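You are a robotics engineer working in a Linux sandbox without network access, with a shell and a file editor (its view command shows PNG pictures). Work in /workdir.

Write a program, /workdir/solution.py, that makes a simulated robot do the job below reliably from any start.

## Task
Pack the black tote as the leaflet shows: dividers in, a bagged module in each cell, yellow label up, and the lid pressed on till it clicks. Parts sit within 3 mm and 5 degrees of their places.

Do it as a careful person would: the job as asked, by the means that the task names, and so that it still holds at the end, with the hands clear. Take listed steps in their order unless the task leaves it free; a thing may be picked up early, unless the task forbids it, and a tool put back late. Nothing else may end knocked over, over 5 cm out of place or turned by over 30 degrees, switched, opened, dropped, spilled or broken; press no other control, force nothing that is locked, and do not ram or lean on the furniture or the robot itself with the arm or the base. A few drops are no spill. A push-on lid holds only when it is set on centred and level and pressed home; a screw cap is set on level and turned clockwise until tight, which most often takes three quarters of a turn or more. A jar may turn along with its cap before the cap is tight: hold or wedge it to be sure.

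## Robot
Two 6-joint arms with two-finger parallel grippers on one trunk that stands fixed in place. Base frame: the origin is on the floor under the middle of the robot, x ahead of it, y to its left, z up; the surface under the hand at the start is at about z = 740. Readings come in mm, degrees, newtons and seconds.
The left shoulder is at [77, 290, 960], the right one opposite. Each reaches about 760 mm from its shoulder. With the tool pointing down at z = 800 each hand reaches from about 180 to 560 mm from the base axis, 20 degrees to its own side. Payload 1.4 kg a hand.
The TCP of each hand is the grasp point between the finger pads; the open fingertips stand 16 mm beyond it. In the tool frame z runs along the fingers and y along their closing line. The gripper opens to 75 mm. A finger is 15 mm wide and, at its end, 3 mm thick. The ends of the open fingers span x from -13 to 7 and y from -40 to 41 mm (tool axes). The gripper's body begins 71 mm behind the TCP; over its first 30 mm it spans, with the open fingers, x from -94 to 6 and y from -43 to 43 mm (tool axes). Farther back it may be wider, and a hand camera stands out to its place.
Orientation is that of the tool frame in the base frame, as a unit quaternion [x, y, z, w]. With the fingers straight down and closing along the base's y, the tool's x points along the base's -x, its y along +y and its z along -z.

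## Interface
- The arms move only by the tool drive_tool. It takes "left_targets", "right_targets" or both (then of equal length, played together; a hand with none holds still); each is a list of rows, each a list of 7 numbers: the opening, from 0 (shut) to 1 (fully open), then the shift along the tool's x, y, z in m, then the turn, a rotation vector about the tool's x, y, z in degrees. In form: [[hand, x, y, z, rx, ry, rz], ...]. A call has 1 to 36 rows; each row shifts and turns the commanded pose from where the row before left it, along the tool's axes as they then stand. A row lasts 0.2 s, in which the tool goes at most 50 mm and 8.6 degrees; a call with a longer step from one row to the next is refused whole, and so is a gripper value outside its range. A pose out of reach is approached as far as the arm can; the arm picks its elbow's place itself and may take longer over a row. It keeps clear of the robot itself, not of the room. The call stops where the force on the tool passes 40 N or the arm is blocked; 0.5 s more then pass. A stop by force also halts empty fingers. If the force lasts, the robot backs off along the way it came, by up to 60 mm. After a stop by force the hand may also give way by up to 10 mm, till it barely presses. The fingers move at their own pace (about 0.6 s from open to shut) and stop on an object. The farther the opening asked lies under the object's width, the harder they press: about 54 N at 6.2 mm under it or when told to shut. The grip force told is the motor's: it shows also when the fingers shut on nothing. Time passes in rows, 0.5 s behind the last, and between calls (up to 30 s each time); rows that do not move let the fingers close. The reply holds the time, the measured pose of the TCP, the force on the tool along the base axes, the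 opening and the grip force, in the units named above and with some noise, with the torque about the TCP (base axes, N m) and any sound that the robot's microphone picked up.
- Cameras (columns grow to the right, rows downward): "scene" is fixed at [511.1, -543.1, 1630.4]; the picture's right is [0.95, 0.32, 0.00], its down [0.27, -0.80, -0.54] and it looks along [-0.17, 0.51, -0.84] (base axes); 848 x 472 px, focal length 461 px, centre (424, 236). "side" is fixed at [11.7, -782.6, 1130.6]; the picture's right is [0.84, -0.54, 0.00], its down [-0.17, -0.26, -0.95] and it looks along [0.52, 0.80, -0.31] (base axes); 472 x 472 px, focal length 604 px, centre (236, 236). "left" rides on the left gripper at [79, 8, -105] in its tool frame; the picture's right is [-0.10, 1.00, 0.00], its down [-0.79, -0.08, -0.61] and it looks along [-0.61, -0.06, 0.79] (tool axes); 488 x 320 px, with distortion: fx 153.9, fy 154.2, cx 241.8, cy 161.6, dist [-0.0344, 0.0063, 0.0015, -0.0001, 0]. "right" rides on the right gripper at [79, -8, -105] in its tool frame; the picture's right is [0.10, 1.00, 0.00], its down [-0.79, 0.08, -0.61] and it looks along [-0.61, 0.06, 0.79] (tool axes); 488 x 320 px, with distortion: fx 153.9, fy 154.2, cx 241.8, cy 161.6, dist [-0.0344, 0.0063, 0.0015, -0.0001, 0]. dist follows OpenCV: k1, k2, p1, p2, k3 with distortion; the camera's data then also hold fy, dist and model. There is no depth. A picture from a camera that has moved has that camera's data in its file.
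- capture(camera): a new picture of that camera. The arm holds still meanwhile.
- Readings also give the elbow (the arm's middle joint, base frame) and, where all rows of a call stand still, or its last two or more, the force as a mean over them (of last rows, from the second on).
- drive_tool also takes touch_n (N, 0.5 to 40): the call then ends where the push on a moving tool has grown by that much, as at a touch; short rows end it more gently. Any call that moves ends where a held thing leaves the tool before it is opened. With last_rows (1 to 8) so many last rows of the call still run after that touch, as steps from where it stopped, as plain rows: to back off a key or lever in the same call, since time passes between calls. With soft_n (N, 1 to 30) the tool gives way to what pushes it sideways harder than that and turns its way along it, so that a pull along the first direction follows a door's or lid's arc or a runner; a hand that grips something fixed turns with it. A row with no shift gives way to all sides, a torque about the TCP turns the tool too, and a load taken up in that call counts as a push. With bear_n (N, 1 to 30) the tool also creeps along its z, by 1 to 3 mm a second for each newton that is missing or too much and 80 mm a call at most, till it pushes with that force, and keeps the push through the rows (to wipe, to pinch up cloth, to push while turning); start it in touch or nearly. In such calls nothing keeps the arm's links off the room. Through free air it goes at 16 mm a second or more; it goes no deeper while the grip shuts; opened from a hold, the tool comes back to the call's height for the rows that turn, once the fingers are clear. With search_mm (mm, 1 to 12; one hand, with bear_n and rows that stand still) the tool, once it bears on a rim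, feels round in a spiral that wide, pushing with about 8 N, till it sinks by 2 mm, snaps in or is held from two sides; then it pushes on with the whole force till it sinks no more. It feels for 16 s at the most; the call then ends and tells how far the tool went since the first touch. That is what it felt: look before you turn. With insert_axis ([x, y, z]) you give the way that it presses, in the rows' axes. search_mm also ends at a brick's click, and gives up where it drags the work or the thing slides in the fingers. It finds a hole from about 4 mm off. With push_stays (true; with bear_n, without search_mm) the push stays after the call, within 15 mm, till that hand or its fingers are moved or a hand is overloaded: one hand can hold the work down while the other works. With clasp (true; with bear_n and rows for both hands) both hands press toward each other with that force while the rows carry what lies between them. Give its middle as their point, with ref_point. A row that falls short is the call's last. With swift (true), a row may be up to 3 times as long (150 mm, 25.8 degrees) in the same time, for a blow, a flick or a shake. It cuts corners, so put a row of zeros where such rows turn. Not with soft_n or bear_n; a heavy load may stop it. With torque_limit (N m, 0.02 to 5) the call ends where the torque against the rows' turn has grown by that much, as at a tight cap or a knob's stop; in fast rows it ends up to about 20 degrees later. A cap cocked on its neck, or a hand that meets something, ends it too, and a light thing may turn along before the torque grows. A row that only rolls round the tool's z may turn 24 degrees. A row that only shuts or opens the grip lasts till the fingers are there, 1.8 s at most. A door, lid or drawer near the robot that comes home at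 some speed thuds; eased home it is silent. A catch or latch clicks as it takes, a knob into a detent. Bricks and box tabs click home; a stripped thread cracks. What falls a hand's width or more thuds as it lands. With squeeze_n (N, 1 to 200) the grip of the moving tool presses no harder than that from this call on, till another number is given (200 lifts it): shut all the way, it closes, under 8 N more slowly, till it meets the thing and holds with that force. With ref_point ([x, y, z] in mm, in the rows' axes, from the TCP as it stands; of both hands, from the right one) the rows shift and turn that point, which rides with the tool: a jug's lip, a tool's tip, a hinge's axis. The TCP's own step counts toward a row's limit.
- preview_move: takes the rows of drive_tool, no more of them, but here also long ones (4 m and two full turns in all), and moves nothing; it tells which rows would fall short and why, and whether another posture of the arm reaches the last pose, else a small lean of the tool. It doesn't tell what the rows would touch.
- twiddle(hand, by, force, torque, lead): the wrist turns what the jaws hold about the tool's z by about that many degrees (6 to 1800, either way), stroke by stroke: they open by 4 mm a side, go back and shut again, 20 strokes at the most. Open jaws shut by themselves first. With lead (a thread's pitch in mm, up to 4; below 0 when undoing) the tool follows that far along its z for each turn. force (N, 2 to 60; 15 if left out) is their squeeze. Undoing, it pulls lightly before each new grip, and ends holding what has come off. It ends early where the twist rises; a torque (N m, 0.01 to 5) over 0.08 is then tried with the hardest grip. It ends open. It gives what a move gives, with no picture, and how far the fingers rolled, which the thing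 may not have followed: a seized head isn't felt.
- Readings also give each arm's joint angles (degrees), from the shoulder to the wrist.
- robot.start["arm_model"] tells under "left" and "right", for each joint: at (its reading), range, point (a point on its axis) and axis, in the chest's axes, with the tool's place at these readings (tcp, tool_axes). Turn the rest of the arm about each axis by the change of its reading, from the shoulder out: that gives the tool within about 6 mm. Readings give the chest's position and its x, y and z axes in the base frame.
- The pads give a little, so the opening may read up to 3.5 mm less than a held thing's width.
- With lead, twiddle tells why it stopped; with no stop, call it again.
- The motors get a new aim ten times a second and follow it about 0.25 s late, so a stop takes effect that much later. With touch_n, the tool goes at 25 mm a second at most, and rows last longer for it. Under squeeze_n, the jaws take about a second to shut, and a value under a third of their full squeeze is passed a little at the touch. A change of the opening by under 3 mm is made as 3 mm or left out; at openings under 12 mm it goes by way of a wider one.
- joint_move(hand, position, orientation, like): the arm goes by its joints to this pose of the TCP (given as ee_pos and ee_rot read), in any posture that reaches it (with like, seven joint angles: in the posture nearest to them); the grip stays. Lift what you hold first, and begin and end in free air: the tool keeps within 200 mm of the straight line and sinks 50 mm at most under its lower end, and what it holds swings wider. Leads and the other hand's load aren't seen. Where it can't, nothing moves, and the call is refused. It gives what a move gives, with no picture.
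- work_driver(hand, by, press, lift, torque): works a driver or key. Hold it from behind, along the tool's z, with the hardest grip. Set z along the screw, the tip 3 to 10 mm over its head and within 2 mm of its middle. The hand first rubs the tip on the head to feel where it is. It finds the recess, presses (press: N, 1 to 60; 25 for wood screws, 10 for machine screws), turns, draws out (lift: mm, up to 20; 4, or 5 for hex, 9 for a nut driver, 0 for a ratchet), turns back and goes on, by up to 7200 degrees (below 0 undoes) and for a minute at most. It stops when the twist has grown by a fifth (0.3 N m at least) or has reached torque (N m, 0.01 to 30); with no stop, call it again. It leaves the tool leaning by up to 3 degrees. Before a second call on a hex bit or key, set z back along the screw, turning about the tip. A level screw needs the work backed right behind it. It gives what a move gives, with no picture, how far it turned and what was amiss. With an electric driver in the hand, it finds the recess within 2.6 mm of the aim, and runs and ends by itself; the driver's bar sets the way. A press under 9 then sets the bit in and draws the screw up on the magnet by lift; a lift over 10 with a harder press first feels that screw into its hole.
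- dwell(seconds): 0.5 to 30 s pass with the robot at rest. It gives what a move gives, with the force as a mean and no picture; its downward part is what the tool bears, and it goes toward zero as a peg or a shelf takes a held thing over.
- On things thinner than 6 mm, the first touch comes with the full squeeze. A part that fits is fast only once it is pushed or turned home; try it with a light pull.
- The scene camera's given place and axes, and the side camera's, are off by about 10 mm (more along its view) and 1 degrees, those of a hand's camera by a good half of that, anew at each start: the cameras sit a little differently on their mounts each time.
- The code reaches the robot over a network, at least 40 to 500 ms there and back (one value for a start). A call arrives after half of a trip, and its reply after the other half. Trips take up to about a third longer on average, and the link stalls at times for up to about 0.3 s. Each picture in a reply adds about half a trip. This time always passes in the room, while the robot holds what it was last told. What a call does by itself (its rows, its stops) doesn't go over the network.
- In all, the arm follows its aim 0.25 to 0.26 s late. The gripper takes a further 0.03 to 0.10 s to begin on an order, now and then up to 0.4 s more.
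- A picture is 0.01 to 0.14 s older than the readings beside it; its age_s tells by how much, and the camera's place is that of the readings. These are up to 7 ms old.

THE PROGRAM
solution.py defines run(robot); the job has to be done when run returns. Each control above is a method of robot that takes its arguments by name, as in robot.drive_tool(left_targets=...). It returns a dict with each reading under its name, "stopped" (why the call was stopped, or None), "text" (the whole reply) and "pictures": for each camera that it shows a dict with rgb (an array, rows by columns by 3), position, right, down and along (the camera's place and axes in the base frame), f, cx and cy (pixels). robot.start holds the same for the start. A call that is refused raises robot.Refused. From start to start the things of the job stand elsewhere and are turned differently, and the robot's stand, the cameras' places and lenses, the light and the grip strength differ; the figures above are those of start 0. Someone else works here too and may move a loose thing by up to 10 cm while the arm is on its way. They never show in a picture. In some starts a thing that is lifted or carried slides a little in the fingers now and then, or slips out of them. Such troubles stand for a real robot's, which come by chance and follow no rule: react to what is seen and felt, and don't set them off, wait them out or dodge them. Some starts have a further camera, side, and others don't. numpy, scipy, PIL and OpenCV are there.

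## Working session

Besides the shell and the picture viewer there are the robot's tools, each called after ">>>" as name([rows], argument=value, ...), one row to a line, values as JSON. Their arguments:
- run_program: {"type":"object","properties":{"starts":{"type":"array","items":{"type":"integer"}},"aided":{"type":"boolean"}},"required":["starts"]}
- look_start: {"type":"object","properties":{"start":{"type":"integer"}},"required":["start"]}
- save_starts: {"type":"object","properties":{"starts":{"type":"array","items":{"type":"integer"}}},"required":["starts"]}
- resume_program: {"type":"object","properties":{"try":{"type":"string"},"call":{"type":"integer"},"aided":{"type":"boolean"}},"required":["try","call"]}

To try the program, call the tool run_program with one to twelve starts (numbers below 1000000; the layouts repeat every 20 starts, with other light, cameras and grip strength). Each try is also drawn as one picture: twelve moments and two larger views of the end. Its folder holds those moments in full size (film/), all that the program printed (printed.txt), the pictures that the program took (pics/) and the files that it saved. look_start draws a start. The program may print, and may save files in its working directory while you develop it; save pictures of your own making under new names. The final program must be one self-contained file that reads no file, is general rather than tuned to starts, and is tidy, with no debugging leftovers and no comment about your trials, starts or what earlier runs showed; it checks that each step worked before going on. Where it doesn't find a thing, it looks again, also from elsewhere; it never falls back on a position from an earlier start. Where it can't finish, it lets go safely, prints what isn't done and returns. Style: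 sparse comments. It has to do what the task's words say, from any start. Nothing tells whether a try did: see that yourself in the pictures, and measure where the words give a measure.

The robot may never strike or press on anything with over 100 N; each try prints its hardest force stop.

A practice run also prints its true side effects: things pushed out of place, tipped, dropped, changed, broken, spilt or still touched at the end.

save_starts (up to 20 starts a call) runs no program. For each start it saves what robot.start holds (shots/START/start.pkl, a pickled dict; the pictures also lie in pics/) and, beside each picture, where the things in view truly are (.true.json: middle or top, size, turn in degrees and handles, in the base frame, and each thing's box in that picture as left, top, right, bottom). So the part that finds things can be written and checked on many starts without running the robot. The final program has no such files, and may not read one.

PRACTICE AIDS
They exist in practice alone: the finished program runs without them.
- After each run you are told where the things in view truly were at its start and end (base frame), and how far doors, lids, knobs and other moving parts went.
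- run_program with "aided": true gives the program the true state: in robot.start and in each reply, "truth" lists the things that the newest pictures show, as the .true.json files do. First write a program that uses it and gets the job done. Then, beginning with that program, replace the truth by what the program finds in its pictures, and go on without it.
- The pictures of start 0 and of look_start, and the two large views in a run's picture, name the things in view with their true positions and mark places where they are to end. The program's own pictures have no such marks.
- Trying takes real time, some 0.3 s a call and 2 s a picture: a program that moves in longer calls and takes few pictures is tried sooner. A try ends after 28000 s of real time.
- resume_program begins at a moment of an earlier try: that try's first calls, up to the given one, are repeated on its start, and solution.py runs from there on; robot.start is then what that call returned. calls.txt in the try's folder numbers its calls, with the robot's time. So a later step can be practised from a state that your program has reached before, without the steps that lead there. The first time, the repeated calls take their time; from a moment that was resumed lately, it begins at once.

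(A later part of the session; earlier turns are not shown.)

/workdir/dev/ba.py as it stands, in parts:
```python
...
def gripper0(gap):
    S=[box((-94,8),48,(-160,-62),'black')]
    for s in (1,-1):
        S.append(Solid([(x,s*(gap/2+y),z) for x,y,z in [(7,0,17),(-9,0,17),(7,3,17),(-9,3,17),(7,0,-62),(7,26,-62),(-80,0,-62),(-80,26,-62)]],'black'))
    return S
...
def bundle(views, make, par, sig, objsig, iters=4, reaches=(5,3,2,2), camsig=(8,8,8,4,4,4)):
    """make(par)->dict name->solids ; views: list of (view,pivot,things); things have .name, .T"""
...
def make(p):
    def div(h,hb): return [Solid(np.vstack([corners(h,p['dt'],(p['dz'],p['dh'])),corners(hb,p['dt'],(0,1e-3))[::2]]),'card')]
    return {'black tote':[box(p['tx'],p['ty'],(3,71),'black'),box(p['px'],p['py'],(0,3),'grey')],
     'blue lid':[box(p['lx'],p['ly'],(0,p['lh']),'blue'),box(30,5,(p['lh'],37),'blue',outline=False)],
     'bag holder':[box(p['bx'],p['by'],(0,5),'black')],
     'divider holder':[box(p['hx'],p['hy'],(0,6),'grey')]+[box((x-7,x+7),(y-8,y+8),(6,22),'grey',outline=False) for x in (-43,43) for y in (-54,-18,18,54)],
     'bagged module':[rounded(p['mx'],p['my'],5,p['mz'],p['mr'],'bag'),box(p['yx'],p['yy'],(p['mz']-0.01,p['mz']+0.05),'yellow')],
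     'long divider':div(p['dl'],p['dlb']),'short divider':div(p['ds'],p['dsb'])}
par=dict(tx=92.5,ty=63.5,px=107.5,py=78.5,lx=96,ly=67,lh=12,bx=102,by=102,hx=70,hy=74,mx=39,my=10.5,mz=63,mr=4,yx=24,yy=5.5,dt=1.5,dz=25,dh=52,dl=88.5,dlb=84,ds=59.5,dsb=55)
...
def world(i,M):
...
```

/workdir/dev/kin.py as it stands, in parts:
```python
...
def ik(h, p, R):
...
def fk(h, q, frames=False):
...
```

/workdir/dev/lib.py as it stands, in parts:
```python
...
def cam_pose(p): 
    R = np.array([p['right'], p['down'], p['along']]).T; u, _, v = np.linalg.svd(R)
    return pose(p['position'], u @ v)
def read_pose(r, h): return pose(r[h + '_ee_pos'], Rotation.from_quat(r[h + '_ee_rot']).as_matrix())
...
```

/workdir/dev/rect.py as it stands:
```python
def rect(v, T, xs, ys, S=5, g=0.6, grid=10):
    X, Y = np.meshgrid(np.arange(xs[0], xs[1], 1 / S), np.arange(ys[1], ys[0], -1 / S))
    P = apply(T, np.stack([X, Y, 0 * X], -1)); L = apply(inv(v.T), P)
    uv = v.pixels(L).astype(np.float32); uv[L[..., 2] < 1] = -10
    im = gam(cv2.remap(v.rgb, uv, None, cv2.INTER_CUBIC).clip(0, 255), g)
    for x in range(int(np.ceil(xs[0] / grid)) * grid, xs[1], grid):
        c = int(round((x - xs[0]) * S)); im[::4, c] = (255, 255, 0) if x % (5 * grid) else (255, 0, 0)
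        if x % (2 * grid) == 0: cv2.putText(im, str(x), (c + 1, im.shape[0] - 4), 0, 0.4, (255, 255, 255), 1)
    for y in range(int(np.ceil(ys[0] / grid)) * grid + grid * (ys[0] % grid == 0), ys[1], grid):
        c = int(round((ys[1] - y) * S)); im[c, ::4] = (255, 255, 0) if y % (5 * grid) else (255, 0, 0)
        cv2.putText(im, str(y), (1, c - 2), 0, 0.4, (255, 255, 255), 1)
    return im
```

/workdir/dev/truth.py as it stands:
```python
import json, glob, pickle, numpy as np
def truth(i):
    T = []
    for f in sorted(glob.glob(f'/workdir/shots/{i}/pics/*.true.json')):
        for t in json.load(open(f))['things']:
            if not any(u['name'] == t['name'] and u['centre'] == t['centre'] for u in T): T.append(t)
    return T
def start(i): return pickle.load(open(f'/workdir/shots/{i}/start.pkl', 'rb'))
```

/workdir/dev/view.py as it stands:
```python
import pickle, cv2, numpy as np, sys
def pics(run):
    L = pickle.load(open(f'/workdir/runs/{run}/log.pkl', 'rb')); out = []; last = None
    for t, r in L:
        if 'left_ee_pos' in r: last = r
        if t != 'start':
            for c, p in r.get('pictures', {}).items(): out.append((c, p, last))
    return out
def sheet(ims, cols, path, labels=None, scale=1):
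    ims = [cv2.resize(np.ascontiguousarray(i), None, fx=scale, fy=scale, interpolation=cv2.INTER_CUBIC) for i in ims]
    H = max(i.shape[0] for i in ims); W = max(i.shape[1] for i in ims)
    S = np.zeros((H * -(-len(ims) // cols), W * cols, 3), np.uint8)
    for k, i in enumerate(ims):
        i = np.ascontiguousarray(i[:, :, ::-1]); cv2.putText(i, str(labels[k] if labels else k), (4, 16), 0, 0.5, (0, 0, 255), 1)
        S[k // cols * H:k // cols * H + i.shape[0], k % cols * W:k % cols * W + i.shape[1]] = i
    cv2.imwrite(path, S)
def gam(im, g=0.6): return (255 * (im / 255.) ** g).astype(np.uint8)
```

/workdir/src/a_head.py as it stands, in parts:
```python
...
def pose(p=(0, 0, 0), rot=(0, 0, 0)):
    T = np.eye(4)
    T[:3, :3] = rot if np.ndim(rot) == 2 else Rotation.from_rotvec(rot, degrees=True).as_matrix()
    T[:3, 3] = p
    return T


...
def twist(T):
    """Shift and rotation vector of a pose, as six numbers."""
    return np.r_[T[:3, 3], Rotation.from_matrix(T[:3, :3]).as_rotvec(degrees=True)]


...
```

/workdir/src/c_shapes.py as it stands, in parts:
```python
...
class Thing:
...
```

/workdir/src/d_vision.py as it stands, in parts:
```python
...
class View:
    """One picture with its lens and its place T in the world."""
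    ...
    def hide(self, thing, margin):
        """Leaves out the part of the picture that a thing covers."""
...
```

>>> run_program(starts=[7,11,27], aided=true)

```text
start 7: the program ran to its end; ended at 154 s after 152 calls; force stops 0; side effects: none; picture: runs/005_start7/film.png
truly, at the start (base frame, mm): short divider middle [350.0, 227.0, 772.0], turned -67.0 degrees; long divider middle [386.0, 242.0, 772.0], turned -67.0 degrees; long divider middle [419.0, 257.0, 772.0], turned -67.0 degrees; long divider middle [452.0, 271.0, 772.0], turned -67.0 degrees; bagged module middle [329.0, -246.0, 774.0], turned -125.0 degrees; bagged module middle [373.0, -278.0, 774.0], turned -125.0 degrees; bagged module middle [417.0, -309.0, 774.0], turned -125.0 degrees; bagged module middle [461.0, -340.0, 774.0], turned -125.0 degrees; bagged module middle [269.0, -331.0, 774.0], turned -125.0 degrees; bagged module middle [313.0, -362.0, 774.0], turned -125.0 degrees; bagged module middle [357.0, -394.0, 774.0], turned -125.0 degrees; bagged module middle [401.0, -425.0, 774.0], turned -125.0 degrees; blue lid middle [253.0, -31.0, 758.0], turned -89.0 degrees; black tote middle [430.0, -20.0, 777.0], turned -90.0 degrees; bag holder middle [365.0, -336.0, 747.0], turned -125.0 degrees; divider holder middle [402.0, 249.0, 751.0], turned -67.0 degrees
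truly, at the end (base frame, mm): short divider middle [350.0, 227.0, 772.0], turned -67.0 degrees; long divider middle [386.0, 242.0, 772.0], turned -67.0 degrees; long divider middle [419.0, 257.0, 772.0], turned -67.0 degrees; long divider middle [452.0, 271.0, 772.0], turned -67.0 degrees; bagged module middle [329.0, -246.0, 774.0], turned -125.0 degrees; bagged module middle [373.0, -278.0, 774.0], turned -125.0 degrees; bagged module middle [417.0, -309.0, 774.0], turned -125.0 degrees; bagged module middle [461.0, -340.0, 774.0], turned -125.0 degrees; bagged module middle [269.0, -331.0, 774.0], turned -125.0 degrees; bagged module middle [313.0, -362.0, 774.0], turned -125.0 degrees; bagged module middle [357.0, -394.0, 774.0], turned -125.0 degrees; bagged module middle [401.0, -425.0, 774.0], turned -125.0 degrees; blue lid middle [253.0, -31.0, 758.0], turned -89.0 degrees; bag holder middle [365.0, -336.0, 747.0], turned -125.0 degrees; divider holder middle [402.0, 249.0, 751.0], turned -67.0 degrees; scrap tray middle [345.0, 650.0, 754.0], turned -93.0 degrees
ows 1 err [-0.5  0.3 -1. ] [-0.3   0.26 -0.23] F [1.1, 0.6, -0.2] gap 74.9 stop None [] t 111.4 real 0.7
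go right rows 1 err [-0.6  0.3 -2.1] [-0.5   0.43 -0.29] F [2.7, 2.2, 1.3] gap 74.9 stop None [] t 113.1 real 0.7
go right rows 1 err [-0.9  0.8 -2. ] [-0.46  0.33 -0.05] F [2.0, 1.9, 0.3] gap 74.9 stop None [] t 114.8 real 0.7
go right rows 1 err [-0.2  0.4  0.8] [ 0.32 -0.24 -0.1 ] F [-1.4, -1.2, -0.7] gap 74.9 stop None [] t 116.6 real 0.7
go right rows 1 err [ 0.7 -0.4  1.1] [ 0.43 -0.17  0.07] F [-1.4, -1.6, -0.3] gap 74.9 stop None [] t 118.3 real 0.7
go right rows 1 err [ 0.7 -0.6  1.3] [ 0.03 -0.28  0.  ] F [-7.2, -4.9, -1.8] gap 74.9 stop None [] t 120.2 real 0.7
go right rows 1 err [-0.4  1.6  2.7] [-0.04 -0.25  0.19] F [4.1, 4.4, 0.7] gap 74.9 stop None [] t 122.1 real 0.7
go right rows 1 err [-0.9  0.  -3.6] [-0.38  0.77  0.08] F [2.2, 1.6, 0.1] gap 74.9 stop None [] t 123.9 real 0.7
go right rows 1 err [ 0.2 -0.2 -2.3] [0.28 0.47 0.2 ] F [2.2, 1.0, 0.8] gap 74.9 stop None [] t 125.6 real 0.7
go right rows 1 err [-0.1 -1.9 -1.7] [-0.14  0.48 -0.25] F [-5.2, -3.8, -0.4] gap 74.9 stop None [] t 127.4 real 0.8
go right rows 1 err [ 1.  -1.6 -1.4] [ 0.02  0.23 -0.47] F [5.4, 3.7, 1.0] gap 74.9 stop None [] t 129.1 real 0.7
go right rows 1 err [ 0.2 -0.2  0.9] [-0.06  0.2   0.22] F [-1.2, -1.9, -0.3] gap 74.9 stop None [] t 130.9 real 0.7
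go right rows 1 err [-0.1 -0.1  1.1] [0.11 0.29 0.43] F [2.1, 0.0, -0.1] gap 74.9 stop None [] t 132.7 real 0.7
go right rows 3 err [ 3.1  0.8 -2.6] [-0.15 -0.45  0.21] F [0.3, -0.4, 0.5] gap 74.9 stop None [] t 134.9 real 0.9
go right rows 8 err [-0.3  1.9 -0.5] [-0.05  0.41  0.61] F [1.8, 1.9, -0.5] gap 74.9 stop None [] t 138.1 real 1.4
go right rows 3 err [-0.3  0.3  1.1] [ 0.42 -0.07 -0.31] F [-3.3, -3.1, -0.4] gap 74.9 stop None [] t 140.2 real 0.9
go right rows 7 err [ 0.9 -1.   1. ] [ 0.47 -0.24 -0.55] F [1.0, -0.7, -0.2] gap 74.9 stop None [] t 143.1 real 1.3
go right rows 5 err [-1.4  1.6  0.9] [0.1  0.01 0.58] F [-2.6, -3.3, -2.3] gap 74.9 stop None [] t 145.6 real 1.1
go right rows 2 err [ 0.  -0.8  0.9] [-0.02 -0.45 -0.19] F [-5.8, -3.2, -2.3] gap 74.9 stop None [] t 147.5 real 0.8
go right rows 7 err [ 1.2  0.8 -2.1] [-0.1   0.3   0.32] F [-2.3, -3.0, -1.0] gap 74.9 stop None [] t 150.4 real 1.3
skip [461.29087143  -2.56590481 865.44118915] [36. 75. 14. 97. 97. 32.] -44.1231306353601
go right rows 8 err [-0.9 -1.1 -1.7] [-0.34  0.11 -0.34] F [-2.8, 0.4, -1.9] gap 74.9 stop None [] t 153.6 real 1.4

start 11: the program ran to its end; ended at 96 s after 152 calls; force stops 0; side effects: none; picture: runs/005_start11/film.png
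truly, at the start (base frame, mm): short divider middle [353.0, 228.0, 772.0], turned -56.0 degrees; long divider middle [386.0, 250.0, 772.0], turned -56.0 degrees; long divider middle [416.0, 270.0, 772.0], turned -56.0 degrees; long divider middle [446.0, 290.0, 772.0], turned -56.0 degrees; bagged module middle [241.0, -243.0, 774.0], turned -104.0 degrees; bagged module middle [294.0, -256.0, 774.0], turned -104.0 degrees; bagged module middle [346.0, -269.0, 774.0], turned -104.0 degrees; bagged module middle [399.0, -282.0, 774.0], turned -104.0 degrees; bagged module middle [216.0, -344.0, 774.0], turned -104.0 degrees; bagged module middle [269.0, -357.0, 774.0], turned -104.0 degrees; bagged module middle [321.0, -370.0, 774.0], turned -104.0 degrees; bagged module middle [374.0, -383.0, 774.0], turned -104.0 degrees; blue lid middle [265.0, -26.0, 758.0], turned -79.0 degrees; black tote middle [430.0, -20.0, 777.0], turned -90.0 degrees; bag holder middle [308.0, -313.0, 747.0], turned -104.0 degrees; divider holder middle [400.0, 259.0, 751.0], turned -56.0 degrees
truly, at the end (base frame, mm): short divider middle [353.0, 228.0, 772.0], turned -56.0 degrees; long divider middle [386.0, 250.0, 772.0], turned -56.0 degrees; long divider middle [416.0, 270.0, 772.0], turned -56.0 degrees; long divider middle [446.0, 290.0, 772.0], turned -56.0 degrees; bagged module middle [241.0, -243.0, 774.0], turned -104.0 degrees; bagged module middle [294.0, -256.0, 774.0], turned -104.0 degrees; bagged module middle [346.0, -269.0, 774.0], turned -104.0 degrees; bagged module middle [399.0, -282.0, 774.0], turned -104.0 degrees; bagged module middle [216.0, -344.0, 774.0], turned -104.0 degrees; bagged module middle [269.0, -357.0, 774.0], turned -104.0 degrees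; bagged module middle [321.0, -370.0, 774.0], turned -104.0 degrees; bagged module middle [374.0, -383.0, 774.0], turned -104.0 degrees; blue lid middle [265.0, -26.0, 758.0], turned -79.0 degrees; bag holder middle [308.0, -313.0, 747.0], turned -104.0 degrees; divider holder middle [400.0, 259.0, 751.0], turned -56.0 degrees; scrap tray middle [345.0, 650.0, 754.0], turned -93.0 degrees
e [] t 67.9 real 0.5
go right rows 1 err [-0.8  0.3 -0.5] [-0.38  0.17 -0.07] F [2.3, 1.5, 0.0] gap 75.1 stop None [] t 68.9 real 0.4
go right rows 1 err [-1.4  0.5 -2.4] [-0.9   0.17 -0.15] F [3.6, 1.4, 1.1] gap 75.1 stop None [] t 69.9 real 0.4
go right rows 1 err [-0.7  0.2 -2.2] [-0.53 -0.05 -0.33] F [2.8, 1.8, -0.1] gap 75.1 stop None [] t 70.8 real 0.4
go right rows 1 err [0.3 0.2 2.8] [ 0.07 -0.16 -0.01] F [-3.4, -2.7, -0.8] gap 75.1 stop None [] t 71.8 real 0.5
go right rows 1 err [1.1 0.  0.8] [ 0.28 -0.    0.  ] F [-2.0, -2.4, -1.0] gap 75.1 stop None [] t 72.8 real 0.4
go right rows 1 err [ 0.2 -0.3  1.2] [ 0.03 -0.44 -0.01] F [-3.8, -3.0, -0.2] gap 75.1 stop None [] t 73.8 real 0.4
go right rows 1 err [-0.3  0.   1.5] [-0.46 -0.31 -0.12] F [-3.5, -2.9, -1.3] gap 75.1 stop None [] t 74.7 real 0.4
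go right rows 1 err [-1.1 -0.2 -3.7] [-0.29  0.53 -0.02] F [1.4, 0.7, 0.8] gap 75.1 stop None [] t 75.7 real 0.4
go right rows 1 err [ 0.3 -0.5 -1.8] [-0.05  0.33 -0.06] F [4.4, 3.0, 0.6] gap 75.1 stop None [] t 76.7 real 0.5
go right rows 1 err [ 1.2 -0.4 -1.9] [-0.14  0.17 -0.43] F [1.8, 1.8, 0.5] gap 75.1 stop None [] t 77.6 real 0.5
go right rows 1 err [ 0.9 -0.5 -1.6] [-0.21  0.14 -0.39] F [4.4, 3.3, 0.4] gap 75.1 stop None [] t 78.7 real 0.5
go right rows 1 err [ 0.2 -0.7 -2. ] [-0.14  0.13  0.05] F [4.1, 2.9, 0.0] gap 75.1 stop None [] t 79.7 real 0.5
go right rows 1 err [ 0.7 -1.4 -0.7] [-0.05  0.32  0.1 ] F [-3.8, -2.8, -0.4] gap 75.1 stop None [] t 80.7 real 0.5
go right rows 3 err [ 3.1 -0.5 -2.4] [-0.38 -0.34  0.16] F [-0.6, -1.1, -0.5] gap 75.1 stop None [] t 82.0 real 0.7
go right rows 8 err [-0.1  1.6 -0.6] [-0.4   0.48  0.56] F [1.1, 1.4, 0.9] gap 75.1 stop None [] t 84.4 real 1.2
go right rows 3 err [ 0.2 -1.2  1.3] [ 0.3  -0.1  -0.22] F [1.2, 1.2, -0.4] gap 75.1 stop None [] t 85.8 real 0.7
go right rows 7 err [ 1.  -1.3  1.7] [ 0.29 -0.25 -0.4 ] F [0.6, 1.8, -0.1] gap 75.1 stop None [] t 88.0 real 1.2
go right rows 5 err [-0.9  0.9  1.1] [0.48 0.05 0.42] F [-3.8, -4.1, -0.8] gap 75.1 stop None [] t 89.7 real 0.9
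go right rows 2 err [-1.2  0.1  2.6] [-0.02 -0.45 -0.19] F [-3.8, -2.2, 0.1] gap 75.1 stop None [] t 90.9 real 0.6
go right rows 7 err [ 1.  -1.4 -1.8] [0.09 0.17 0.01] F [3.7, 3.9, 0.3] gap 75.1 stop None [] t 93.1 real 1.0
skip [461.29087143  -2.56590481 865.44118915] [36. 75. 14. 97. 97. 32.] -44.1231306353601
go right rows 8 err [-2.8 -0.3 -3.7] [-0.23  0.34 -0.23] F [-2.5, 0.2, -2.2] gap 75.1 stop None [] t 95.6 real 1.3

start 27: the program ran to its end; ended at 137 s after 152 calls; force stops 0; side effects: none; picture: runs/005_start27/film.png
truly, at the start (base frame, mm): short divider middle [350.0, 227.0, 772.0], turned -67.0 degrees; long divider middle [386.0, 242.0, 772.0], turned -67.0 degrees; long divider middle [419.0, 257.0, 772.0], turned -67.0 degrees; long divider middle [452.0, 271.0, 772.0], turned -67.0 degrees; bagged module middle [329.0, -246.0, 774.0], turned -125.0 degrees; bagged module middle [373.0, -278.0, 774.0], turned -125.0 degrees; bagged module middle [417.0, -309.0, 774.0], turned -125.0 degrees; bagged module middle [461.0, -340.0, 774.0], turned -125.0 degrees; bagged module middle [269.0, -331.0, 774.0], turned -125.0 degrees; bagged module middle [313.0, -362.0, 774.0], turned -125.0 degrees; bagged module middle [357.0, -394.0, 774.0], turned -125.0 degrees; bagged module middle [401.0, -425.0, 774.0], turned -125.0 degrees; blue lid middle [253.0, -31.0, 758.0], turned -89.0 degrees; black tote middle [430.0, -20.0, 777.0], turned -90.0 degrees; divider holder middle [402.0, 249.0, 751.0], turned -67.0 degrees; bag holder middle [365.0, -336.0, 747.0], turned -125.0 degrees
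truly, at the end (base frame, mm): short divider middle [350.0, 227.0, 772.0], turned -67.0 degrees; long divider middle [386.0, 242.0, 772.0], turned -67.0 degrees; long divider middle [419.0, 257.0, 772.0], turned -67.0 degrees; long divider middle [452.0, 271.0, 772.0], turned -67.0 degrees; bagged module middle [329.0, -246.0, 774.0], turned -125.0 degrees; bagged module middle [373.0, -278.0, 774.0], turned -125.0 degrees; bagged module middle [417.0, -309.0, 774.0], turned -125.0 degrees; bagged module middle [461.0, -340.0, 774.0], turned -125.0 degrees; bagged module middle [269.0, -331.0, 774.0], turned -125.0 degrees; bagged module middle [313.0, -362.0, 774.0], turned -125.0 degrees; bagged module middle [357.0, -394.0, 774.0], turned -125.0 degrees; bagged module middle [401.0, -425.0, 774.0], turned -125.0 degrees; blue lid middle [253.0, -31.0, 758.0], turned -89.0 degrees; bag holder middle [365.0, -336.0, 747.0], turned -125.0 degrees; divider holder middle [402.0, 249.0, 751.0], turned -67.0 degrees; scrap tray middle [345.0, 650.0, 754.0], turned -93.0 degrees
ht rows 1 err [-0.5  0.6 -0.6] [-0.13  0.09 -0.08] F [0.9, 1.0, 0.3] gap 75.0 stop None [] t 99.2 real 0.6
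go right rows 1 err [-1.   0.9 -2.2] [-0.5   0.26 -0.14] F [2.4, 1.8, 0.9] gap 75.0 stop None [] t 100.7 real 0.6
go right rows 1 err [-0.7  0.5 -2.3] [-0.29  0.19 -0.31] F [3.1, 2.4, 0.4] gap 75.0 stop None [] t 102.2 real 0.7
go right rows 1 err [0.8 0.5 2.8] [ 0.32 -0.09  0.07] F [-2.1, -2.5, -0.9] gap 75.0 stop None [] t 103.7 real 0.6
go right rows 1 err [ 0.7 -0.1  1. ] [ 0.19 -0.1   0.32] F [-4.7, -4.3, 0.5] gap 75.0 stop None [] t 105.2 real 0.6
go right rows 1 err [ 0.5 -0.8  1.6] [ 0.11 -0.37  0.08] F [-6.6, -5.6, -1.4] gap 75.0 stop None [] t 106.8 real 0.8
go right rows 1 err [-0.8  0.5  1. ] [ 0.04 -0.49  0.17] F [-3.1, -2.2, -0.5] gap 75.0 stop None [] t 108.4 real 0.6
go right rows 1 err [ 0.   0.3 -1.4] [-0.37  0.27  0.21] F [1.8, 1.5, 0.5] gap 75.0 stop None [] t 109.9 real 0.6
go right rows 1 err [ 0.2 -0.6 -2.2] [-0.05  0.47  0.28] F [3.1, 1.9, 0.9] gap 75.0 stop None [] t 111.4 real 0.6
go right rows 1 err [-0.6 -1.1 -2.5] [-0.22  0.41 -0.42] F [-4.1, -3.7, -1.0] gap 75.0 stop None [] t 112.9 real 0.7
go right rows 1 err [ 0.3 -1.5 -1.9] [-0.22  0.15 -0.63] F [3.9, 2.4, 0.3] gap 75.0 stop None [] t 114.5 real 0.7
go right rows 1 err [-0.8 -0.1 -1. ] [-0.22  0.36  0.23] F [-6.3, -4.4, -1.0] gap 75.0 stop None [] t 116.0 real 0.7
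go right rows 1 err [-0.1 -0.2  0.1] [-0.05  0.32  0.1 ] F [-0.2, -0.6, -0.1] gap 75.0 stop None [] t 117.4 real 0.6
go right rows 3 err [ 3.  -0.1 -2.3] [-0.03 -0.22  0.21] F [-0.3, 0.2, -1.5] gap 75.0 stop None [] t 119.3 real 0.8
go right rows 8 err [-0.8  1.7 -1.4] [-0.05  0.41  0.61] F [3.0, 1.8, 0.5] gap 75.0 stop None [] t 122.3 real 1.3
go right rows 3 err [ 0.7 -0.5  1.2] [ 0.33  0.15 -0.2 ] F [-3.2, -2.5, -0.6] gap 75.0 stop None [] t 124.2 real 0.8
go right rows 7 err [ 1.6 -1.2  1.1] [ 0.14 -0.24 -0.57] F [0.8, 0.6, 0.0] gap 75.0 stop None [] t 127.0 real 1.2
go right rows 5 err [-0.8  1.3  1. ] [ 0.52 -0.05  0.52] F [-0.2, 1.1, 0.2] gap 75.0 stop None [] t 129.3 real 1.0
go right rows 2 err [-0.2 -0.8  1.4] [-0.01 -0.2  -0.08] F [-4.7, -3.9, -2.1] gap 75.0 stop None [] t 131.0 real 0.8
go right rows 7 err [ 1.4  0.1 -1.8] [0.1  0.42 0.01] F [3.1, 3.4, 0.0] gap 75.0 stop None [] t 133.7 real 1.3
skip [461.29087143  -2.56590481 865.44118915] [36. 75. 14. 97. 97. 32.] -44.1231306353601
go right rows 8 err [-0.8  0.1 -1.6] [-0.34  0.   -0.34] F [1.9, 0.4, 0.0] gap 75.0 stop None [] t 136.6 real 1.5
```

```bash
cd /workdir; cat > tmp/t4.py <<'EOF'
exec(open('/workdir/dev/ba.py').read())
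par.update(px=107.5,py=78,lh=12.5,yx=21.2,yy=4.3,dz=22,dlb=85,dsb=56,mr=4.3)
out={}
for run,lay in (('005_start7',7),('005_start11',11),('005_start27',7)):
    P=pics(run); ths=world(lay,make(par)); views=[]
    for k in range(len(P)):
        c,p,l=P[k]
        v=View(p,cam_pose(p)); R=read_pose(l,c); T0=v.T.copy()
        v.hide(Thing(gripper0(l[c+'_finger_gap']),R),10)
        f=Fit(v,ths,{t:None for t in ths},camera=[8,8,8,4,4,4],pivot=R,reaches=(24,20,16,12,8,5,3)); views.append((v,R,ths))
        v.maps={k:m.astype(np.float32) for k,m in v.maps.items()}
    sd=bundle(views,make,dict(par),sig,objsig,reaches=(4,3,2,2))
    out[run]=[(P[k][0],np.array(P[k][2][P[k][0]+'_joint angles'])[[0,1,3,4,5,6]],R,cam_pose(P[k][1]),v.T,sd[k],P[k][2]) for k,(v,R,_) in enumerate(views)]
    del views
pickle.dump(out,open('/workdir/tmp/v005.pkl','wb'))
EOF
time python3 tmp/t4.py
```

```text
rms 0.405 20064
rms 0.312 20964
rms 0.277 21131
rms 0.272 21107
{'tx': '91.92+-0.10', 'ty': '62.00+-0.07', 'px': '107.77+-0.13', 'py': '77.98+-0.10', 'lx': '96.03+-0.12', 'ly': '67.09+-0.11', 'lh': '12.00+-0.24', 'bx': '100.55+-0.29', 'by': '101.27+-0.40', 'hx': '67.98+-0.50', 'hy': '71.83+-0.56', 'mx': '39.42+-0.24', 'my': '11.23+-0.27', 'mz': '65.23+-0.29', 'mr': '6.91+-0.55', 'yx': '21.66+-0.37', 'yy': '5.61+-0.15', 'dt': '1.35+-0.27', 'dz': '21.32+-2.42', 'dh': '49.56+-0.52', 'dl': '88.78+-0.42', 'dlb': '84.96+-0.65', 'ds': '59.83+-0.63', 'dsb': '56.60+-0.82'}
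rms 0.406 17927
rms 0.325 19511
rms 0.286 19592
rms 0.276 19648
{'tx': '92.16+-0.11', 'ty': '63.08+-0.07', 'px': '107.67+-0.14', 'py': '78.81+-0.10', 'lx': '95.53+-0.12', 'ly': '66.36+-0.12', 'lh': '12.62+-0.23', 'bx': '100.06+-0.33', 'by': '101.45+-0.32', 'hx': '66.84+-0.37', 'hy': '71.82+-0.56', 'mx': '39.14+-0.30', 'my': '10.46+-0.13', 'mz': '64.00+-0.35', 'mr': '5.01+-0.42', 'yx': '21.31+-0.38', 'yy': '4.79+-0.16', 'dt': '1.05+-0.29', 'dz': '21.91+-2.37', 'dh': '53.25+-0.50', 'dl': '87.52+-0.41', 'dlb': '84.62+-0.51', 'ds': '59.30+-0.52', 'dsb': '56.40+-0.68'}
rms 0.409 19518
rms 0.325 20547
rms 0.289 20438
rms 0.287 20514
{'tx': '92.06+-0.10', 'ty': '62.73+-0.07', 'px': '107.56+-0.14', 'py': '78.58+-0.10', 'lx': '95.79+-0.12', 'ly': '66.78+-0.11', 'lh': '12.52+-0.25', 'bx': '99.81+-0.29', 'by': '101.10+-0.44', 'hx': '67.25+-0.38', 'hy': '71.90+-0.55', 'mx': '38.90+-0.27', 'my': '11.03+-0.28', 'mz': '64.27+-0.31', 'mr': '5.71+-0.61', 'yx': '21.38+-0.37', 'yy': '5.19+-0.20', 'dt': '0.94+-0.26', 'dz': '20.13+-2.34', 'dh': '53.13+-0.49', 'dl': '88.56+-0.43', 'dlb': '85.22+-0.59', 'ds': '60.74+-0.62', 'dsb': '56.32+-1.65'}
real	5m35.515s
user	5m41.552s
sys	0m0.928s
```

```bash
cd /workdir; cat > tmp/t5.py <<'EOF'
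exec(open('/workdir/dev/lib.py').read())
import kin
from scipy.optimize import least_squares
D=pickle.load(open('/workdir/tmp/v005.pkl','rb'))
def FK(h,q): return pose(*kin.fk(h,q))
import cv2
for run in list(D)[:2]:
  for h in ('left','right'):
    rows=[r for r in D[run] if r[0]==h]
    Q=[kin.ik(h,r[2][:3,3],r[2][:3,:3])[0] for r in rows]
    M=np.mean([twist(inv(r[2])@r[3]) for r in rows],0); M=pose(M[:3],M[3:])
    def res(x):
        o=[]
        for r,q in zip(rows,Q):
            e=twist(inv(FK(h,q+x[:6]))@r[4]@inv(M@pose(x[6:9],x[9:12])))
            o+=list(e/np.array([2,2,2,.4,.4,.4]))
        return np.r_[o,x[:6]/2,x[6:9]/4,x[9:12]/.5]
    s=least_squares(res,np.zeros(12),loss='soft_l1'); x=s.x
    print(run,h,'offs',x[:6],'mount',x[6:],'M',twist(M))
    if run!=list(D)[0] and h=='left': continue
    for k,(r,q) in enumerate(zip(rows,Q)):
        E=r[4]@inv(M@pose(x[6:9],x[9:12])); qt=kin.ik(h,E[:3,3],E[:3,:3])[0]
        F=FK(h,q+x[:6])
        print('%2d'%k,''.join('%6.1f'%a for a in (q-Q[k-1])),'|',''.join('%6.2f'%a for a in qt-q-x[:6]),'|',''.join('%5.1f'%a for a in np.r_[E[:3,3]-F[:3,3],twist(E@inv(F))[3:]]))
EOF
python3 tmp/t5.py
```

```text
005_start7 left offs [ 0.57 -0.63 -0.56  0.75  1.49  1.77] mount [-5.6  -5.91 -3.58  0.62 -0.02  0.02] M [  79.27    7.72 -104.76  -28.43  -31.3    91.69]
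 0   49.0  57.2 -71.5   8.7  -5.9 -40.0 |   0.10  0.02 -0.21  0.02  0.15  0.09 |   0.1 -0.8  0.8 -0.0 -0.2  0.0
 1    0.1   0.8  -1.6   0.7  -0.0  -0.1 |   0.03 -0.23  0.37 -0.19  0.14  0.00 |  -0.1  0.3  0.4  0.1 -0.1 -0.0
 2   -0.0   0.4  -0.8   0.3   0.1  -0.3 |   0.05 -0.03  0.01  0.06  0.06  0.09 |  -0.4 -0.0  0.2  0.1  0.0  0.0
 3   -0.1   1.3  -2.8   1.3  -0.0  -0.2 |   0.13 -0.05  0.03 -0.02  0.08  0.11 |  -0.6 -0.7  0.4  0.0 -0.1 -0.0
 4    0.1  -0.1   1.1  -0.6   0.0   0.0 |  -0.02 -0.08  0.39 -0.15  0.03  0.07 |  -0.3  0.7 -1.0  0.1  0.1  0.1
 5    0.1  -0.5   1.3  -0.4   0.0  -0.0 |  -0.11 -0.13  0.36 -0.23  0.01  0.05 |   0.5  0.8 -0.5  0.0 -0.0  0.2
 6    0.0  -1.0   1.7  -0.8  -0.0   0.1 |  -0.07 -0.27  0.59 -0.30  0.01 -0.05 |   0.1  0.8 -0.3  0.0  0.0  0.0
 7   -0.0  -1.0   1.9  -1.0  -0.0  -0.0 |  -0.01 -0.07  0.23 -0.07  0.04 -0.01 |  -0.2  0.5 -0.4  0.1  0.0 -0.0
 8   -0.2  -0.7   1.4  -0.6  -0.0  -0.1 |   0.22 -0.07  0.32 -0.15  0.03  0.05 |  -1.6 -1.0 -0.8  0.1  0.1 -0.2
 9    0.1  -0.3   0.6  -0.2   0.0  -0.1 |   0.16 -0.27  0.62 -0.34  0.02  0.10 |  -1.3 -0.6 -0.5  0.0  0.0 -0.1
10    0.2  -0.1   0.1  -0.2   0.0   0.1 |  -0.04 -0.22  0.12 -0.11  0.03  0.04 |   0.5  0.1  1.3 -0.1 -0.2  0.1
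11   -0.0   0.3  -1.7   0.7  -0.0   0.0 |  -0.02 -0.16  0.21 -0.10  0.06  0.02 |   0.1  0.3  0.5  0.0 -0.1  0.0
12    0.1   0.3  -0.6   0.2   0.0   0.1 |  -0.04 -0.09  0.10 -0.02  0.04  0.03 |   0.2  0.5  0.4  0.0 -0.0  0.1
13   -0.0   0.4  -1.2   0.8  -0.1  -0.0 |   0.02 -0.33  0.51 -0.27  0.20  0.04 |   0.1  0.5  0.6  0.1 -0.2  0.0
14    0.1   0.1  -0.5   0.4   0.1   0.1 |  -0.04 -0.03 -0.02  0.07  0.06 -0.03 |   0.2  0.5  0.4  0.1 -0.0  0.0
15    0.1   0.1  -0.9   0.7   0.0   0.1 |  -0.06 -0.04  0.11 -0.04  0.07 -0.03 |   0.4  0.7 -0.1  0.1 -0.0  0.0
16   -0.0   0.1  -0.2   0.0  -0.0  -0.0 |  -0.01 -0.17  0.28 -0.15  0.08  0.03 |   0.1  0.4  0.2  0.0 -0.1  0.0
17   -0.0   0.0   0.3  -0.3  -0.1  -0.0 |   0.02 -0.19  0.33 -0.18  0.19  0.04 |   0.1  0.4  0.2  0.1 -0.2  0.0
18    0.0   0.0   0.3  -0.4   0.1   0.0 |  -0.01 -0.20  0.41 -0.25  0.07  0.03 |   0.1  0.3 -0.1  0.0 -0.1  0.0
19    0.3   2.1  -3.3   2.3   0.7   0.1 |  -0.09 -0.28  0.49 -0.34 -0.10  0.06 |   0.3  0.3  0.2 -0.2 -0.0  0.1
20    0.3   3.4  -6.6   4.1   1.1   0.2 |  -0.02  0.32 -0.77  0.40 -0.04  0.09 |   0.2 -0.2  0.5 -0.1  0.0  0.1
21   -0.2  -2.0   5.2  -3.5  -0.7  -0.0 |   0.12  0.12 -0.07  0.04  0.15  0.13 |  -0.5 -0.3 -0.6  0.2 -0.0  0.0
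22   -0.2  -2.4   4.0  -2.5  -1.1  -0.1 |   0.24 -0.30  0.57 -0.35  0.09  0.12 |  -1.4 -1.2  0.1  0.0 -0.1 -0.1
23   -0.4   1.6  -4.2   2.8  -0.9  -0.2 |   0.22 -0.24  0.33 -0.25  0.09  0.13 |  -1.0 -1.4  0.6 -0.1 -0.2 -0.1
24    0.0   0.1  -0.3   0.2   0.0   0.0 |   0.20 -0.42  0.74 -0.50  0.06  0.11 |  -1.1 -1.3  0.3 -0.1 -0.2 -0.1
25    0.3  -1.8   4.9  -3.1   0.4   0.1 |  -0.09 -0.22 -0.10  0.00 -0.03  0.01 |   0.9 -0.0  2.3 -0.2 -0.2  0.1
26   -0.1  -0.1   0.0  -0.3   0.3   1.1 |  -0.01 -0.67  1.26 -0.77  0.04  0.04 |  -0.2  0.5  0.1 -0.1 -0.1  0.1
27   -0.2   0.1  -1.0   0.3   0.1   1.5 |   0.18 -0.36  0.95 -0.47 -0.01  0.10 |  -1.8 -0.5 -1.1  0.1  0.1 -0.1
28    0.2  -0.6   1.9  -0.9  -0.0  -1.1 |  -0.02 -0.03  0.39 -0.10  0.00  0.01 |  -0.6  0.8 -1.4  0.2  0.2  0.0
29   -0.0   0.0   0.1  -0.0   0.1  -1.3 |   0.01 -0.31  0.68 -0.40  0.01  0.10 |  -0.4  0.2 -0.4 -0.0 -0.0  0.1
30    0.6 -13.9  26.3 -10.7  -1.2   3.5 |  -0.57  0.54 -0.60  0.42 -0.82 -0.44 |   1.8  1.5 -1.6 -0.3  0.8  0.1
31   -6.3   2.6 -11.7   4.9   9.7  87.4 |   0.21 -0.56  0.97 -0.65  0.21 -0.04 |  -1.2 -0.5  0.1  0.0 -0.3 -0.2
32    2.6   1.9   1.4  -5.9   4.4 -25.1 |  -0.33 -0.62  1.32 -0.95 -0.29 -0.32 |   0.8  2.2 -0.8 -0.3 -0.0 -0.0
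33   -0.7 -13.8  20.4  -7.4  -7.4 -40.3 |  -0.50  1.72 -2.45  1.63 -1.02 -0.85 |   3.1 -0.6 -2.1 -0.1  1.2 -0.5
34    1.9   0.6   2.3 -10.4  11.3  57.3 |  -0.39 -0.54  1.03 -0.32 -0.41 -0.41 |  -0.9  3.9 -0.8 -0.0  0.4 -0.1
35  -47.4 -35.4  33.4  20.8 -10.8 -42.7 |  -0.45 -0.03 -1.04  0.43 -1.12 -0.53 |   3.1 -0.6  4.1 -1.0 -0.7 -0.1
005_start7 right offs [ 0.25 -1.34  1.76 -1.76  0.57  1.06] mount [0.24 0.42 0.68 0.21 0.06 0.11] M [  79.1    -8.54 -104.79  -30.65  -27.7    81.01]
 0   45.9  46.9 -51.9  -0.5  -6.5 -43.7 |  -0.13 -0.17  0.29 -0.23  0.08  0.15 |   0.6 -1.1  0.1  0.0 -0.1 -0.3
 1   -0.1   0.8  -1.5   0.7  -0.0  -0.1 |  -0.01 -0.30  0.44 -0.30  0.17  0.06 |   0.1 -0.6  0.5 -0.0 -0.2 -0.1
 2   -0.1   0.3  -0.5   0.1   0.1  -0.0 |   0.06 -0.22  0.12  0.03  0.06  0.04 |  -0.5  0.0  1.2 -0.0 -0.1  0.0
 3   -0.0   0.7  -1.4   0.9  -0.0  -0.2 |   0.07 -0.36  0.53 -0.27  0.04 -0.01 |  -0.8 -0.0  0.6  0.0 -0.1  0.1
 4    0.1  -0.0   0.4  -0.2   0.0   0.0 |  -0.04 -0.35  0.56 -0.32  0.02 -0.04 |  -0.2 -0.6  0.3  0.1 -0.1  0.0
 5    0.1  -0.1   0.8  -0.2  -0.1   0.0 |  -0.11 -0.27  0.48 -0.30  0.05 -0.09 |   0.3 -1.1  0.0  0.0 -0.1 -0.0
 6    0.1  -0.4   0.8  -0.4   0.0  -0.1 |  -0.10 -0.03  0.19 -0.14  0.09  0.06 |   0.4 -1.0 -0.6 -0.1 -0.0 -0.2
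 7    0.2   0.2  -0.2   0.1   0.0   0.2 |  -0.14 -0.26  0.57 -0.39 -0.04  0.03 |   0.2 -1.1 -0.4  0.1 -0.0 -0.2
 8    0.2  -0.1  -0.5  -0.0  -0.0   0.2 |  -0.11 -0.16  0.32 -0.19  0.07  0.01 |   0.4 -1.1 -0.1 -0.0 -0.1 -0.1
 9    0.2   0.4  -1.0   0.4  -0.0   0.2 |  -0.11 -0.25  0.34 -0.19  0.08  0.02 |   0.5 -1.1  0.6  0.0 -0.1 -0.1
10   -0.1  -0.1   0.4  -0.1   0.0  -0.1 |  -0.05 -0.07  0.19 -0.11  0.05  0.10 |   0.0 -0.6 -0.3 -0.0 -0.0 -0.2
11   -0.1  -0.0   0.6  -0.0  -0.1  -0.0 |   0.11 -0.08  0.36 -0.27  0.08  0.10 |  -0.7  0.3 -0.9 -0.1 -0.0  0.0
12   -0.1  -0.3   0.5  -0.2  -0.0  -0.1 |   0.20 -0.05  0.19 -0.13  0.14  0.07 |  -1.0  0.8 -0.4 -0.1 -0.1  0.1
13    0.0  -0.1   0.1  -0.1   0.1   0.0 |   0.15 -0.02  0.10 -0.04  0.01  0.04 |  -1.0  0.8 -0.3 -0.0  0.0  0.1
14   -0.1  -0.0  -0.3   0.4  -0.1  -0.1 |   0.18 -0.08  0.30 -0.23  0.08  0.11 |  -1.0  0.8 -0.7 -0.0 -0.0  0.1
15   -0.0  -0.1  -0.2   0.2  -0.0  -0.0 |   0.14 -0.25  0.53 -0.34  0.06  0.11 |  -1.1  0.4 -0.4 -0.0 -0.1  0.0
16    0.0  -0.2   0.3  -0.3   0.1   0.0 |   0.10 -0.07  0.22 -0.09 -0.07  0.07 |  -1.1  0.5 -0.4  0.0  0.1  0.0
17   -0.0   0.1  -0.1  -0.0  -0.1  -0.0 |   0.21  0.00  0.12 -0.11  0.12  0.13 |  -1.0  1.1 -0.5 -0.1 -0.0  0.1
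18    0.0  -0.0   0.2  -0.3   0.1   0.0 |   0.18 -0.01  0.08 -0.03  0.00  0.08 |  -1.2  1.0 -0.3 -0.0  0.0  0.1
19   -0.4  -1.0   1.9  -1.6  -1.1  -0.2 |   0.16 -0.12  0.38 -0.30  0.05  0.13 |  -1.1  0.7 -0.7 -0.0 -0.0  0.0
20   -0.3  -1.4   2.4  -2.0  -1.2  -0.4 |   0.22  0.08  0.05 -0.09  0.14  0.13 |  -0.9  1.1 -0.8 -0.1 -0.0  0.1
21    0.2   0.1  -0.7   0.6   0.9   0.2 |  -0.08 -0.12  0.24 -0.13 -0.15 -0.10 |  -0.1 -0.4 -0.1  0.1  0.1  0.0
22    0.2   1.3  -2.3   2.0   1.0  -0.0 |  -0.12 -0.18  0.22 -0.13 -0.07  0.01 |   0.3 -0.7  0.4  0.1 -0.0 -0.1
23   -0.2   1.8  -3.4   2.9  -0.6  -0.1 |   0.11 -0.19  0.19 -0.15  0.04  0.08 |  -0.5  0.7  0.7  0.1 -0.1  0.0
24   -0.0   2.1  -4.1   3.3  -0.9  -0.2 |  -0.01 -0.39  0.75 -0.44  0.13  0.07 |  -0.3 -0.8 -0.1 -0.0 -0.1 -0.1
25    0.1  -0.7   2.8  -2.3   0.6   0.2 |  -0.17 -0.46  0.86 -0.46 -0.12 -0.02 |  -0.2 -1.5 -0.1  0.1  0.0 -0.1
26    0.1  -2.4   4.0  -3.4   0.6  -0.0 |  -0.16 -0.23  0.35 -0.18 -0.04  0.04 |   0.3 -1.3  0.2  0.1 -0.0 -0.2
27    0.0  -0.1   0.1   0.4   0.2  -1.1 |   0.20  0.07 -0.34  0.16  0.12  0.14 |  -0.4  1.5  1.0 -0.0 -0.1  0.0
28   -0.0  -0.1   0.2  -0.2  -0.1  -1.3 |   0.29  0.35 -0.52  0.32  0.30  0.26 |  -0.8  1.5 -0.4 -0.3 -0.0  0.0
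29    0.2   0.1  -0.7   0.5   0.2   1.0 |   0.04  0.07 -0.19  0.08  0.06  0.07 |   0.2  0.3  0.3 -0.0 -0.1 -0.0
30   -0.1  -0.0   0.0  -0.2  -0.1   1.2 |  -0.04 -0.17  0.34 -0.21  0.00 -0.00 |  -0.1 -0.5 -0.2  0.0 -0.0 -0.0
31    3.4  -3.1   3.3   7.6  -1.6  19.3 |  -0.20  1.38 -1.95  0.80 -0.11 -0.03 |   3.3  1.6 -2.0 -0.1  0.2 -0.2
32  -10.7 -26.5  44.8 -43.5   6.3  49.2 |   0.10 -0.56  0.55 -0.32 -0.14 -0.27 |  -1.4  0.1  1.3  0.2 -0.3  0.4
33    3.5   5.2  -6.1   4.0   5.0 -17.9 |  -0.10  0.14 -0.81  0.82 -0.10 -0.33 |   1.1 -0.0  2.3 -0.1  0.1  0.2
34   10.8   6.7 -12.4  12.1  -2.8 -40.6 |  -0.14  1.15 -1.94  1.38 -0.19 -0.21 |   2.4  1.7  0.2 -0.3  0.5  0.1
35   -2.0   9.7 -17.0   9.4   7.8  31.4 |  -0.58 -0.61  1.23 -1.01 -1.23 -0.69 |   0.5 -1.8 -1.3  1.0  0.5  0.3
36  -10.4   4.0  -9.0   2.6  -4.6  -1.6 |  -0.28  0.79 -1.31  0.88 -0.21 -0.31 |   2.0 -1.0 -0.4 -0.1  0.4  0.1
37    8.6 -13.4  24.0 -11.5  16.7  54.1 |   0.04 -0.61  1.05 -0.48  0.05  0.04 |  -2.0 -1.7 -0.4  0.0 -0.1 -0.0
38  -49.3 -30.2  25.6  18.9 -20.1 -49.6 |  -1.43 -0.90 -0.65  0.53 -1.32 -1.46 |   0.7 -3.4  6.1  1.1 -1.1  0.1
005_start11 left offs [ 0.33 -0.71  1.09 -0.86  0.61  0.93] mount [-3.19 -1.3   6.4  -0.31 -0.08 -0.01] M [  79.29    7.88 -104.79  -28.42  -31.4    91.76]
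005_start11 right offs [ 1.07 -1.47  1.95 -2.81  0.83 -2.24] mount [-0.31 -2.98 -3.91 -0.06 -0.28 -0.36] M [  79.42   -7.07 -104.8   -30.55  -27.68   81.11]
 0   45.9  47.1 -52.7   0.1  -6.1 -43.7 |  -0.08 -0.24  0.28 -0.29  0.05  0.09 |   0.7 -0.4  0.7  0.1 -0.2 -0.2
 1    0.0   0.6  -1.0   0.2   0.1  -0.1 |  -0.09 -0.08  0.09 -0.06 -0.02  0.12 |   0.3 -0.6  0.2  0.1 -0.0 -0.2
 2   -0.2   0.4  -0.8   0.3  -0.1  -0.1 |   0.04 -0.14  0.18 -0.15  0.10  0.09 |  -0.1  0.1  0.3  0.0 -0.1 -0.1
 3   -0.1   0.6  -1.2   0.6  -0.0  -0.1 |   0.12 -0.17  0.27 -0.12  0.08  0.08 |  -0.8  0.3  0.2 -0.0 -0.1  0.0
 4    0.1   0.1   0.3  -0.0   0.0   0.1 |   0.04 -0.22  0.44 -0.29  0.03 -0.02 |  -0.4 -0.1 -0.2  0.0 -0.1  0.1
 5    0.1  -0.4   1.1  -0.5   0.0   0.0 |   0.02  0.03  0.03  0.02  0.07 -0.05 |  -0.1 -0.2 -0.3 -0.1  0.0  0.1
 6    0.1  -0.3   0.6  -0.2  -0.1  -0.1 |  -0.11 -0.19  0.38 -0.25  0.11  0.02 |   0.5 -1.2 -0.1 -0.0 -0.1 -0.1
 7    0.2  -0.0  -0.1   0.0   0.1   0.2 |  -0.09 -0.09  0.16 -0.10  0.00  0.07 |   0.3 -0.7 -0.0  0.0 -0.0 -0.2
 8    0.1   0.1  -0.9   0.4  -0.0   0.2 |  -0.14 -0.20  0.40 -0.29  0.02  0.01 |   0.5 -1.1 -0.2  0.0 -0.1 -0.2
 9    0.2   0.1  -0.4  -0.1  -0.0   0.3 |  -0.13  0.03 -0.04  0.03  0.00 -0.04 |   0.7 -0.8 -0.0 -0.0  0.0 -0.1
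10   -0.1   0.0  -0.1   0.1  -0.0  -0.1 |   0.02  0.06  0.01 -0.02  0.01  0.09 |  -0.2  0.1 -0.5 -0.0  0.0 -0.1
11   -0.1   0.0   0.8   0.0  -0.1   0.1 |   0.10 -0.01  0.18 -0.16  0.11  0.01 |  -0.4  0.3 -0.7 -0.1 -0.1  0.1
12   -0.1  -0.4   0.9  -0.5  -0.0  -0.1 |   0.22  0.13 -0.11  0.08  0.11 -0.04 |  -1.0  1.1 -0.5 -0.2 -0.0  0.2
13   -0.1   0.0  -0.2   0.3   0.0  -0.1 |   0.20 -0.25  0.56 -0.37  0.08  0.03 |  -1.3  0.8 -0.4 -0.0 -0.1  0.2
14    0.0  -0.1  -0.2   0.3   0.0   0.0 |   0.19 -0.24  0.54 -0.35  0.09 -0.00 |  -1.2  0.7 -0.4 -0.0 -0.1  0.2
15   -0.0   0.0  -0.4   0.4  -0.0  -0.0 |   0.20 -0.17  0.41 -0.27  0.06  0.06 |  -1.3  0.8 -0.5 -0.0 -0.0  0.1
16    0.0   0.0  -0.1   0.1   0.0   0.0 |   0.23 -0.09  0.27 -0.17  0.09  0.01 |  -1.3  1.1 -0.4 -0.1 -0.1  0.2
17    0.2  -0.2   0.5  -0.5  -0.0  -0.1 |   0.06  0.01  0.23 -0.16  0.12  0.08 |  -0.5 -0.1 -1.1 -0.1 -0.0 -0.0
18   -0.1   0.0   0.2  -0.2  -0.0  -0.0 |   0.13 -0.07  0.20 -0.15  0.10  0.12 |  -0.7  0.5 -0.3 -0.1 -0.1 -0.0
19   -0.2  -0.9   2.0  -1.7  -0.8  -0.1 |   0.14 -0.04  0.13 -0.10  0.03  0.05 |  -0.8  0.8 -0.2 -0.0 -0.0  0.1
20   -0.5  -1.7   2.9  -2.6  -1.3  -0.2 |   0.09 -0.15  0.26 -0.18 -0.00 -0.05 |  -0.6  0.5  0.0  0.0 -0.1  0.1
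21    0.2   0.8  -2.5   2.2   0.7  -0.2 |  -0.07 -0.42  0.57 -0.40 -0.02  0.02 |   0.1 -0.6  0.8  0.2 -0.2 -0.1
22    0.2   1.5  -2.1   1.6   0.9   0.1 |  -0.14 -0.34  0.56 -0.37 -0.11 -0.01 |   0.2 -0.9  0.2  0.2 -0.0 -0.1
23   -0.1   1.1  -2.1   2.0  -0.5  -0.1 |  -0.03 -0.27  0.40 -0.23  0.03  0.10 |  -0.2 -0.5  0.4  0.0 -0.1 -0.1
24   -0.2   2.3  -4.3   3.5  -0.7  -0.0 |   0.09 -0.37  0.69 -0.49 -0.06  0.04 |  -0.8  0.5 -0.1  0.2 -0.1  0.1
25    0.1  -1.2   3.3  -2.8   0.3   0.0 |  -0.08 -0.10  0.28 -0.15 -0.16  0.02 |  -0.2 -0.4 -0.5  0.1  0.1 -0.1
26    0.2  -1.8   2.9  -2.5   0.9   0.2 |  -0.11 -0.10  0.25 -0.16 -0.06 -0.02 |   0.2 -0.8 -0.3  0.1  0.0 -0.1
27    0.0   0.1  -0.2   0.1   0.1  -1.1 |  -0.13 -0.14  0.31 -0.20 -0.03 -0.03 |   0.4 -1.0 -0.3  0.0 -0.0 -0.1
28    0.1  -0.1   0.2   0.1  -0.0  -1.5 |   0.02  0.27 -0.33  0.23  0.17 -0.19 |   0.4 -0.2 -0.6 -0.2 -0.0  0.2
29   -0.0  -0.2   0.5  -0.4   0.0   1.1 |   0.01  0.23 -0.29  0.14  0.10 -0.06 |   0.5  0.1 -0.5 -0.1 -0.0  0.1
30   -0.2   0.2  -0.6   0.4  -0.1   1.3 |   0.07 -0.24  0.37 -0.29  0.06  0.10 |  -0.4  0.3  0.3  0.1 -0.1 -0.0
31    3.5  -3.2   3.1   8.0  -1.6  19.1 |  -0.33  1.22 -1.60  0.50 -0.44  0.02 |   3.2  1.6 -2.4  0.2  0.4 -0.4
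32  -10.5 -26.3  44.5 -43.4   6.5  49.3 |   0.19 -0.66  0.32 -0.01  0.15 -0.12 |  -1.2  0.2  2.7  0.0 -0.4  0.2
33    3.3   4.9  -5.7   3.7   4.7 -18.2 |  -0.21  0.05 -0.64  0.77 -0.19 -0.09 |   0.9 -0.6  2.2  0.0  0.2 -0.1
34   11.0   6.8 -12.7  12.3  -2.8 -40.5 |  -0.17  1.05 -1.68  1.08 -0.17  0.13 |   2.4  1.5 -0.3 -0.2  0.5 -0.3
35   -2.3   9.4 -16.4   8.8   7.4  31.6 |  -0.06 -0.23  0.22 -0.02 -0.39 -0.23 |  -0.8 -0.2  0.5  0.2  0.2  0.2
36  -10.0   4.1  -9.5   3.2  -4.2  -1.4 |  -0.18  0.57 -1.23  0.97  0.13 -0.11 |   1.6 -1.3  1.0 -0.3  0.2 -0.1
37    8.2 -13.8  24.9 -12.2  16.7  54.1 |   0.14 -0.39  0.66 -0.22  0.13 -0.04 |  -1.9 -0.9 -0.2 -0.1 -0.0  0.1
38  -49.0 -29.8  25.4  19.0 -20.1 -49.7 |  -1.28 -0.91 -0.56  1.04 -1.21 -1.27 |  -1.8 -2.7  6.1  1.1 -0.5  0.0
```

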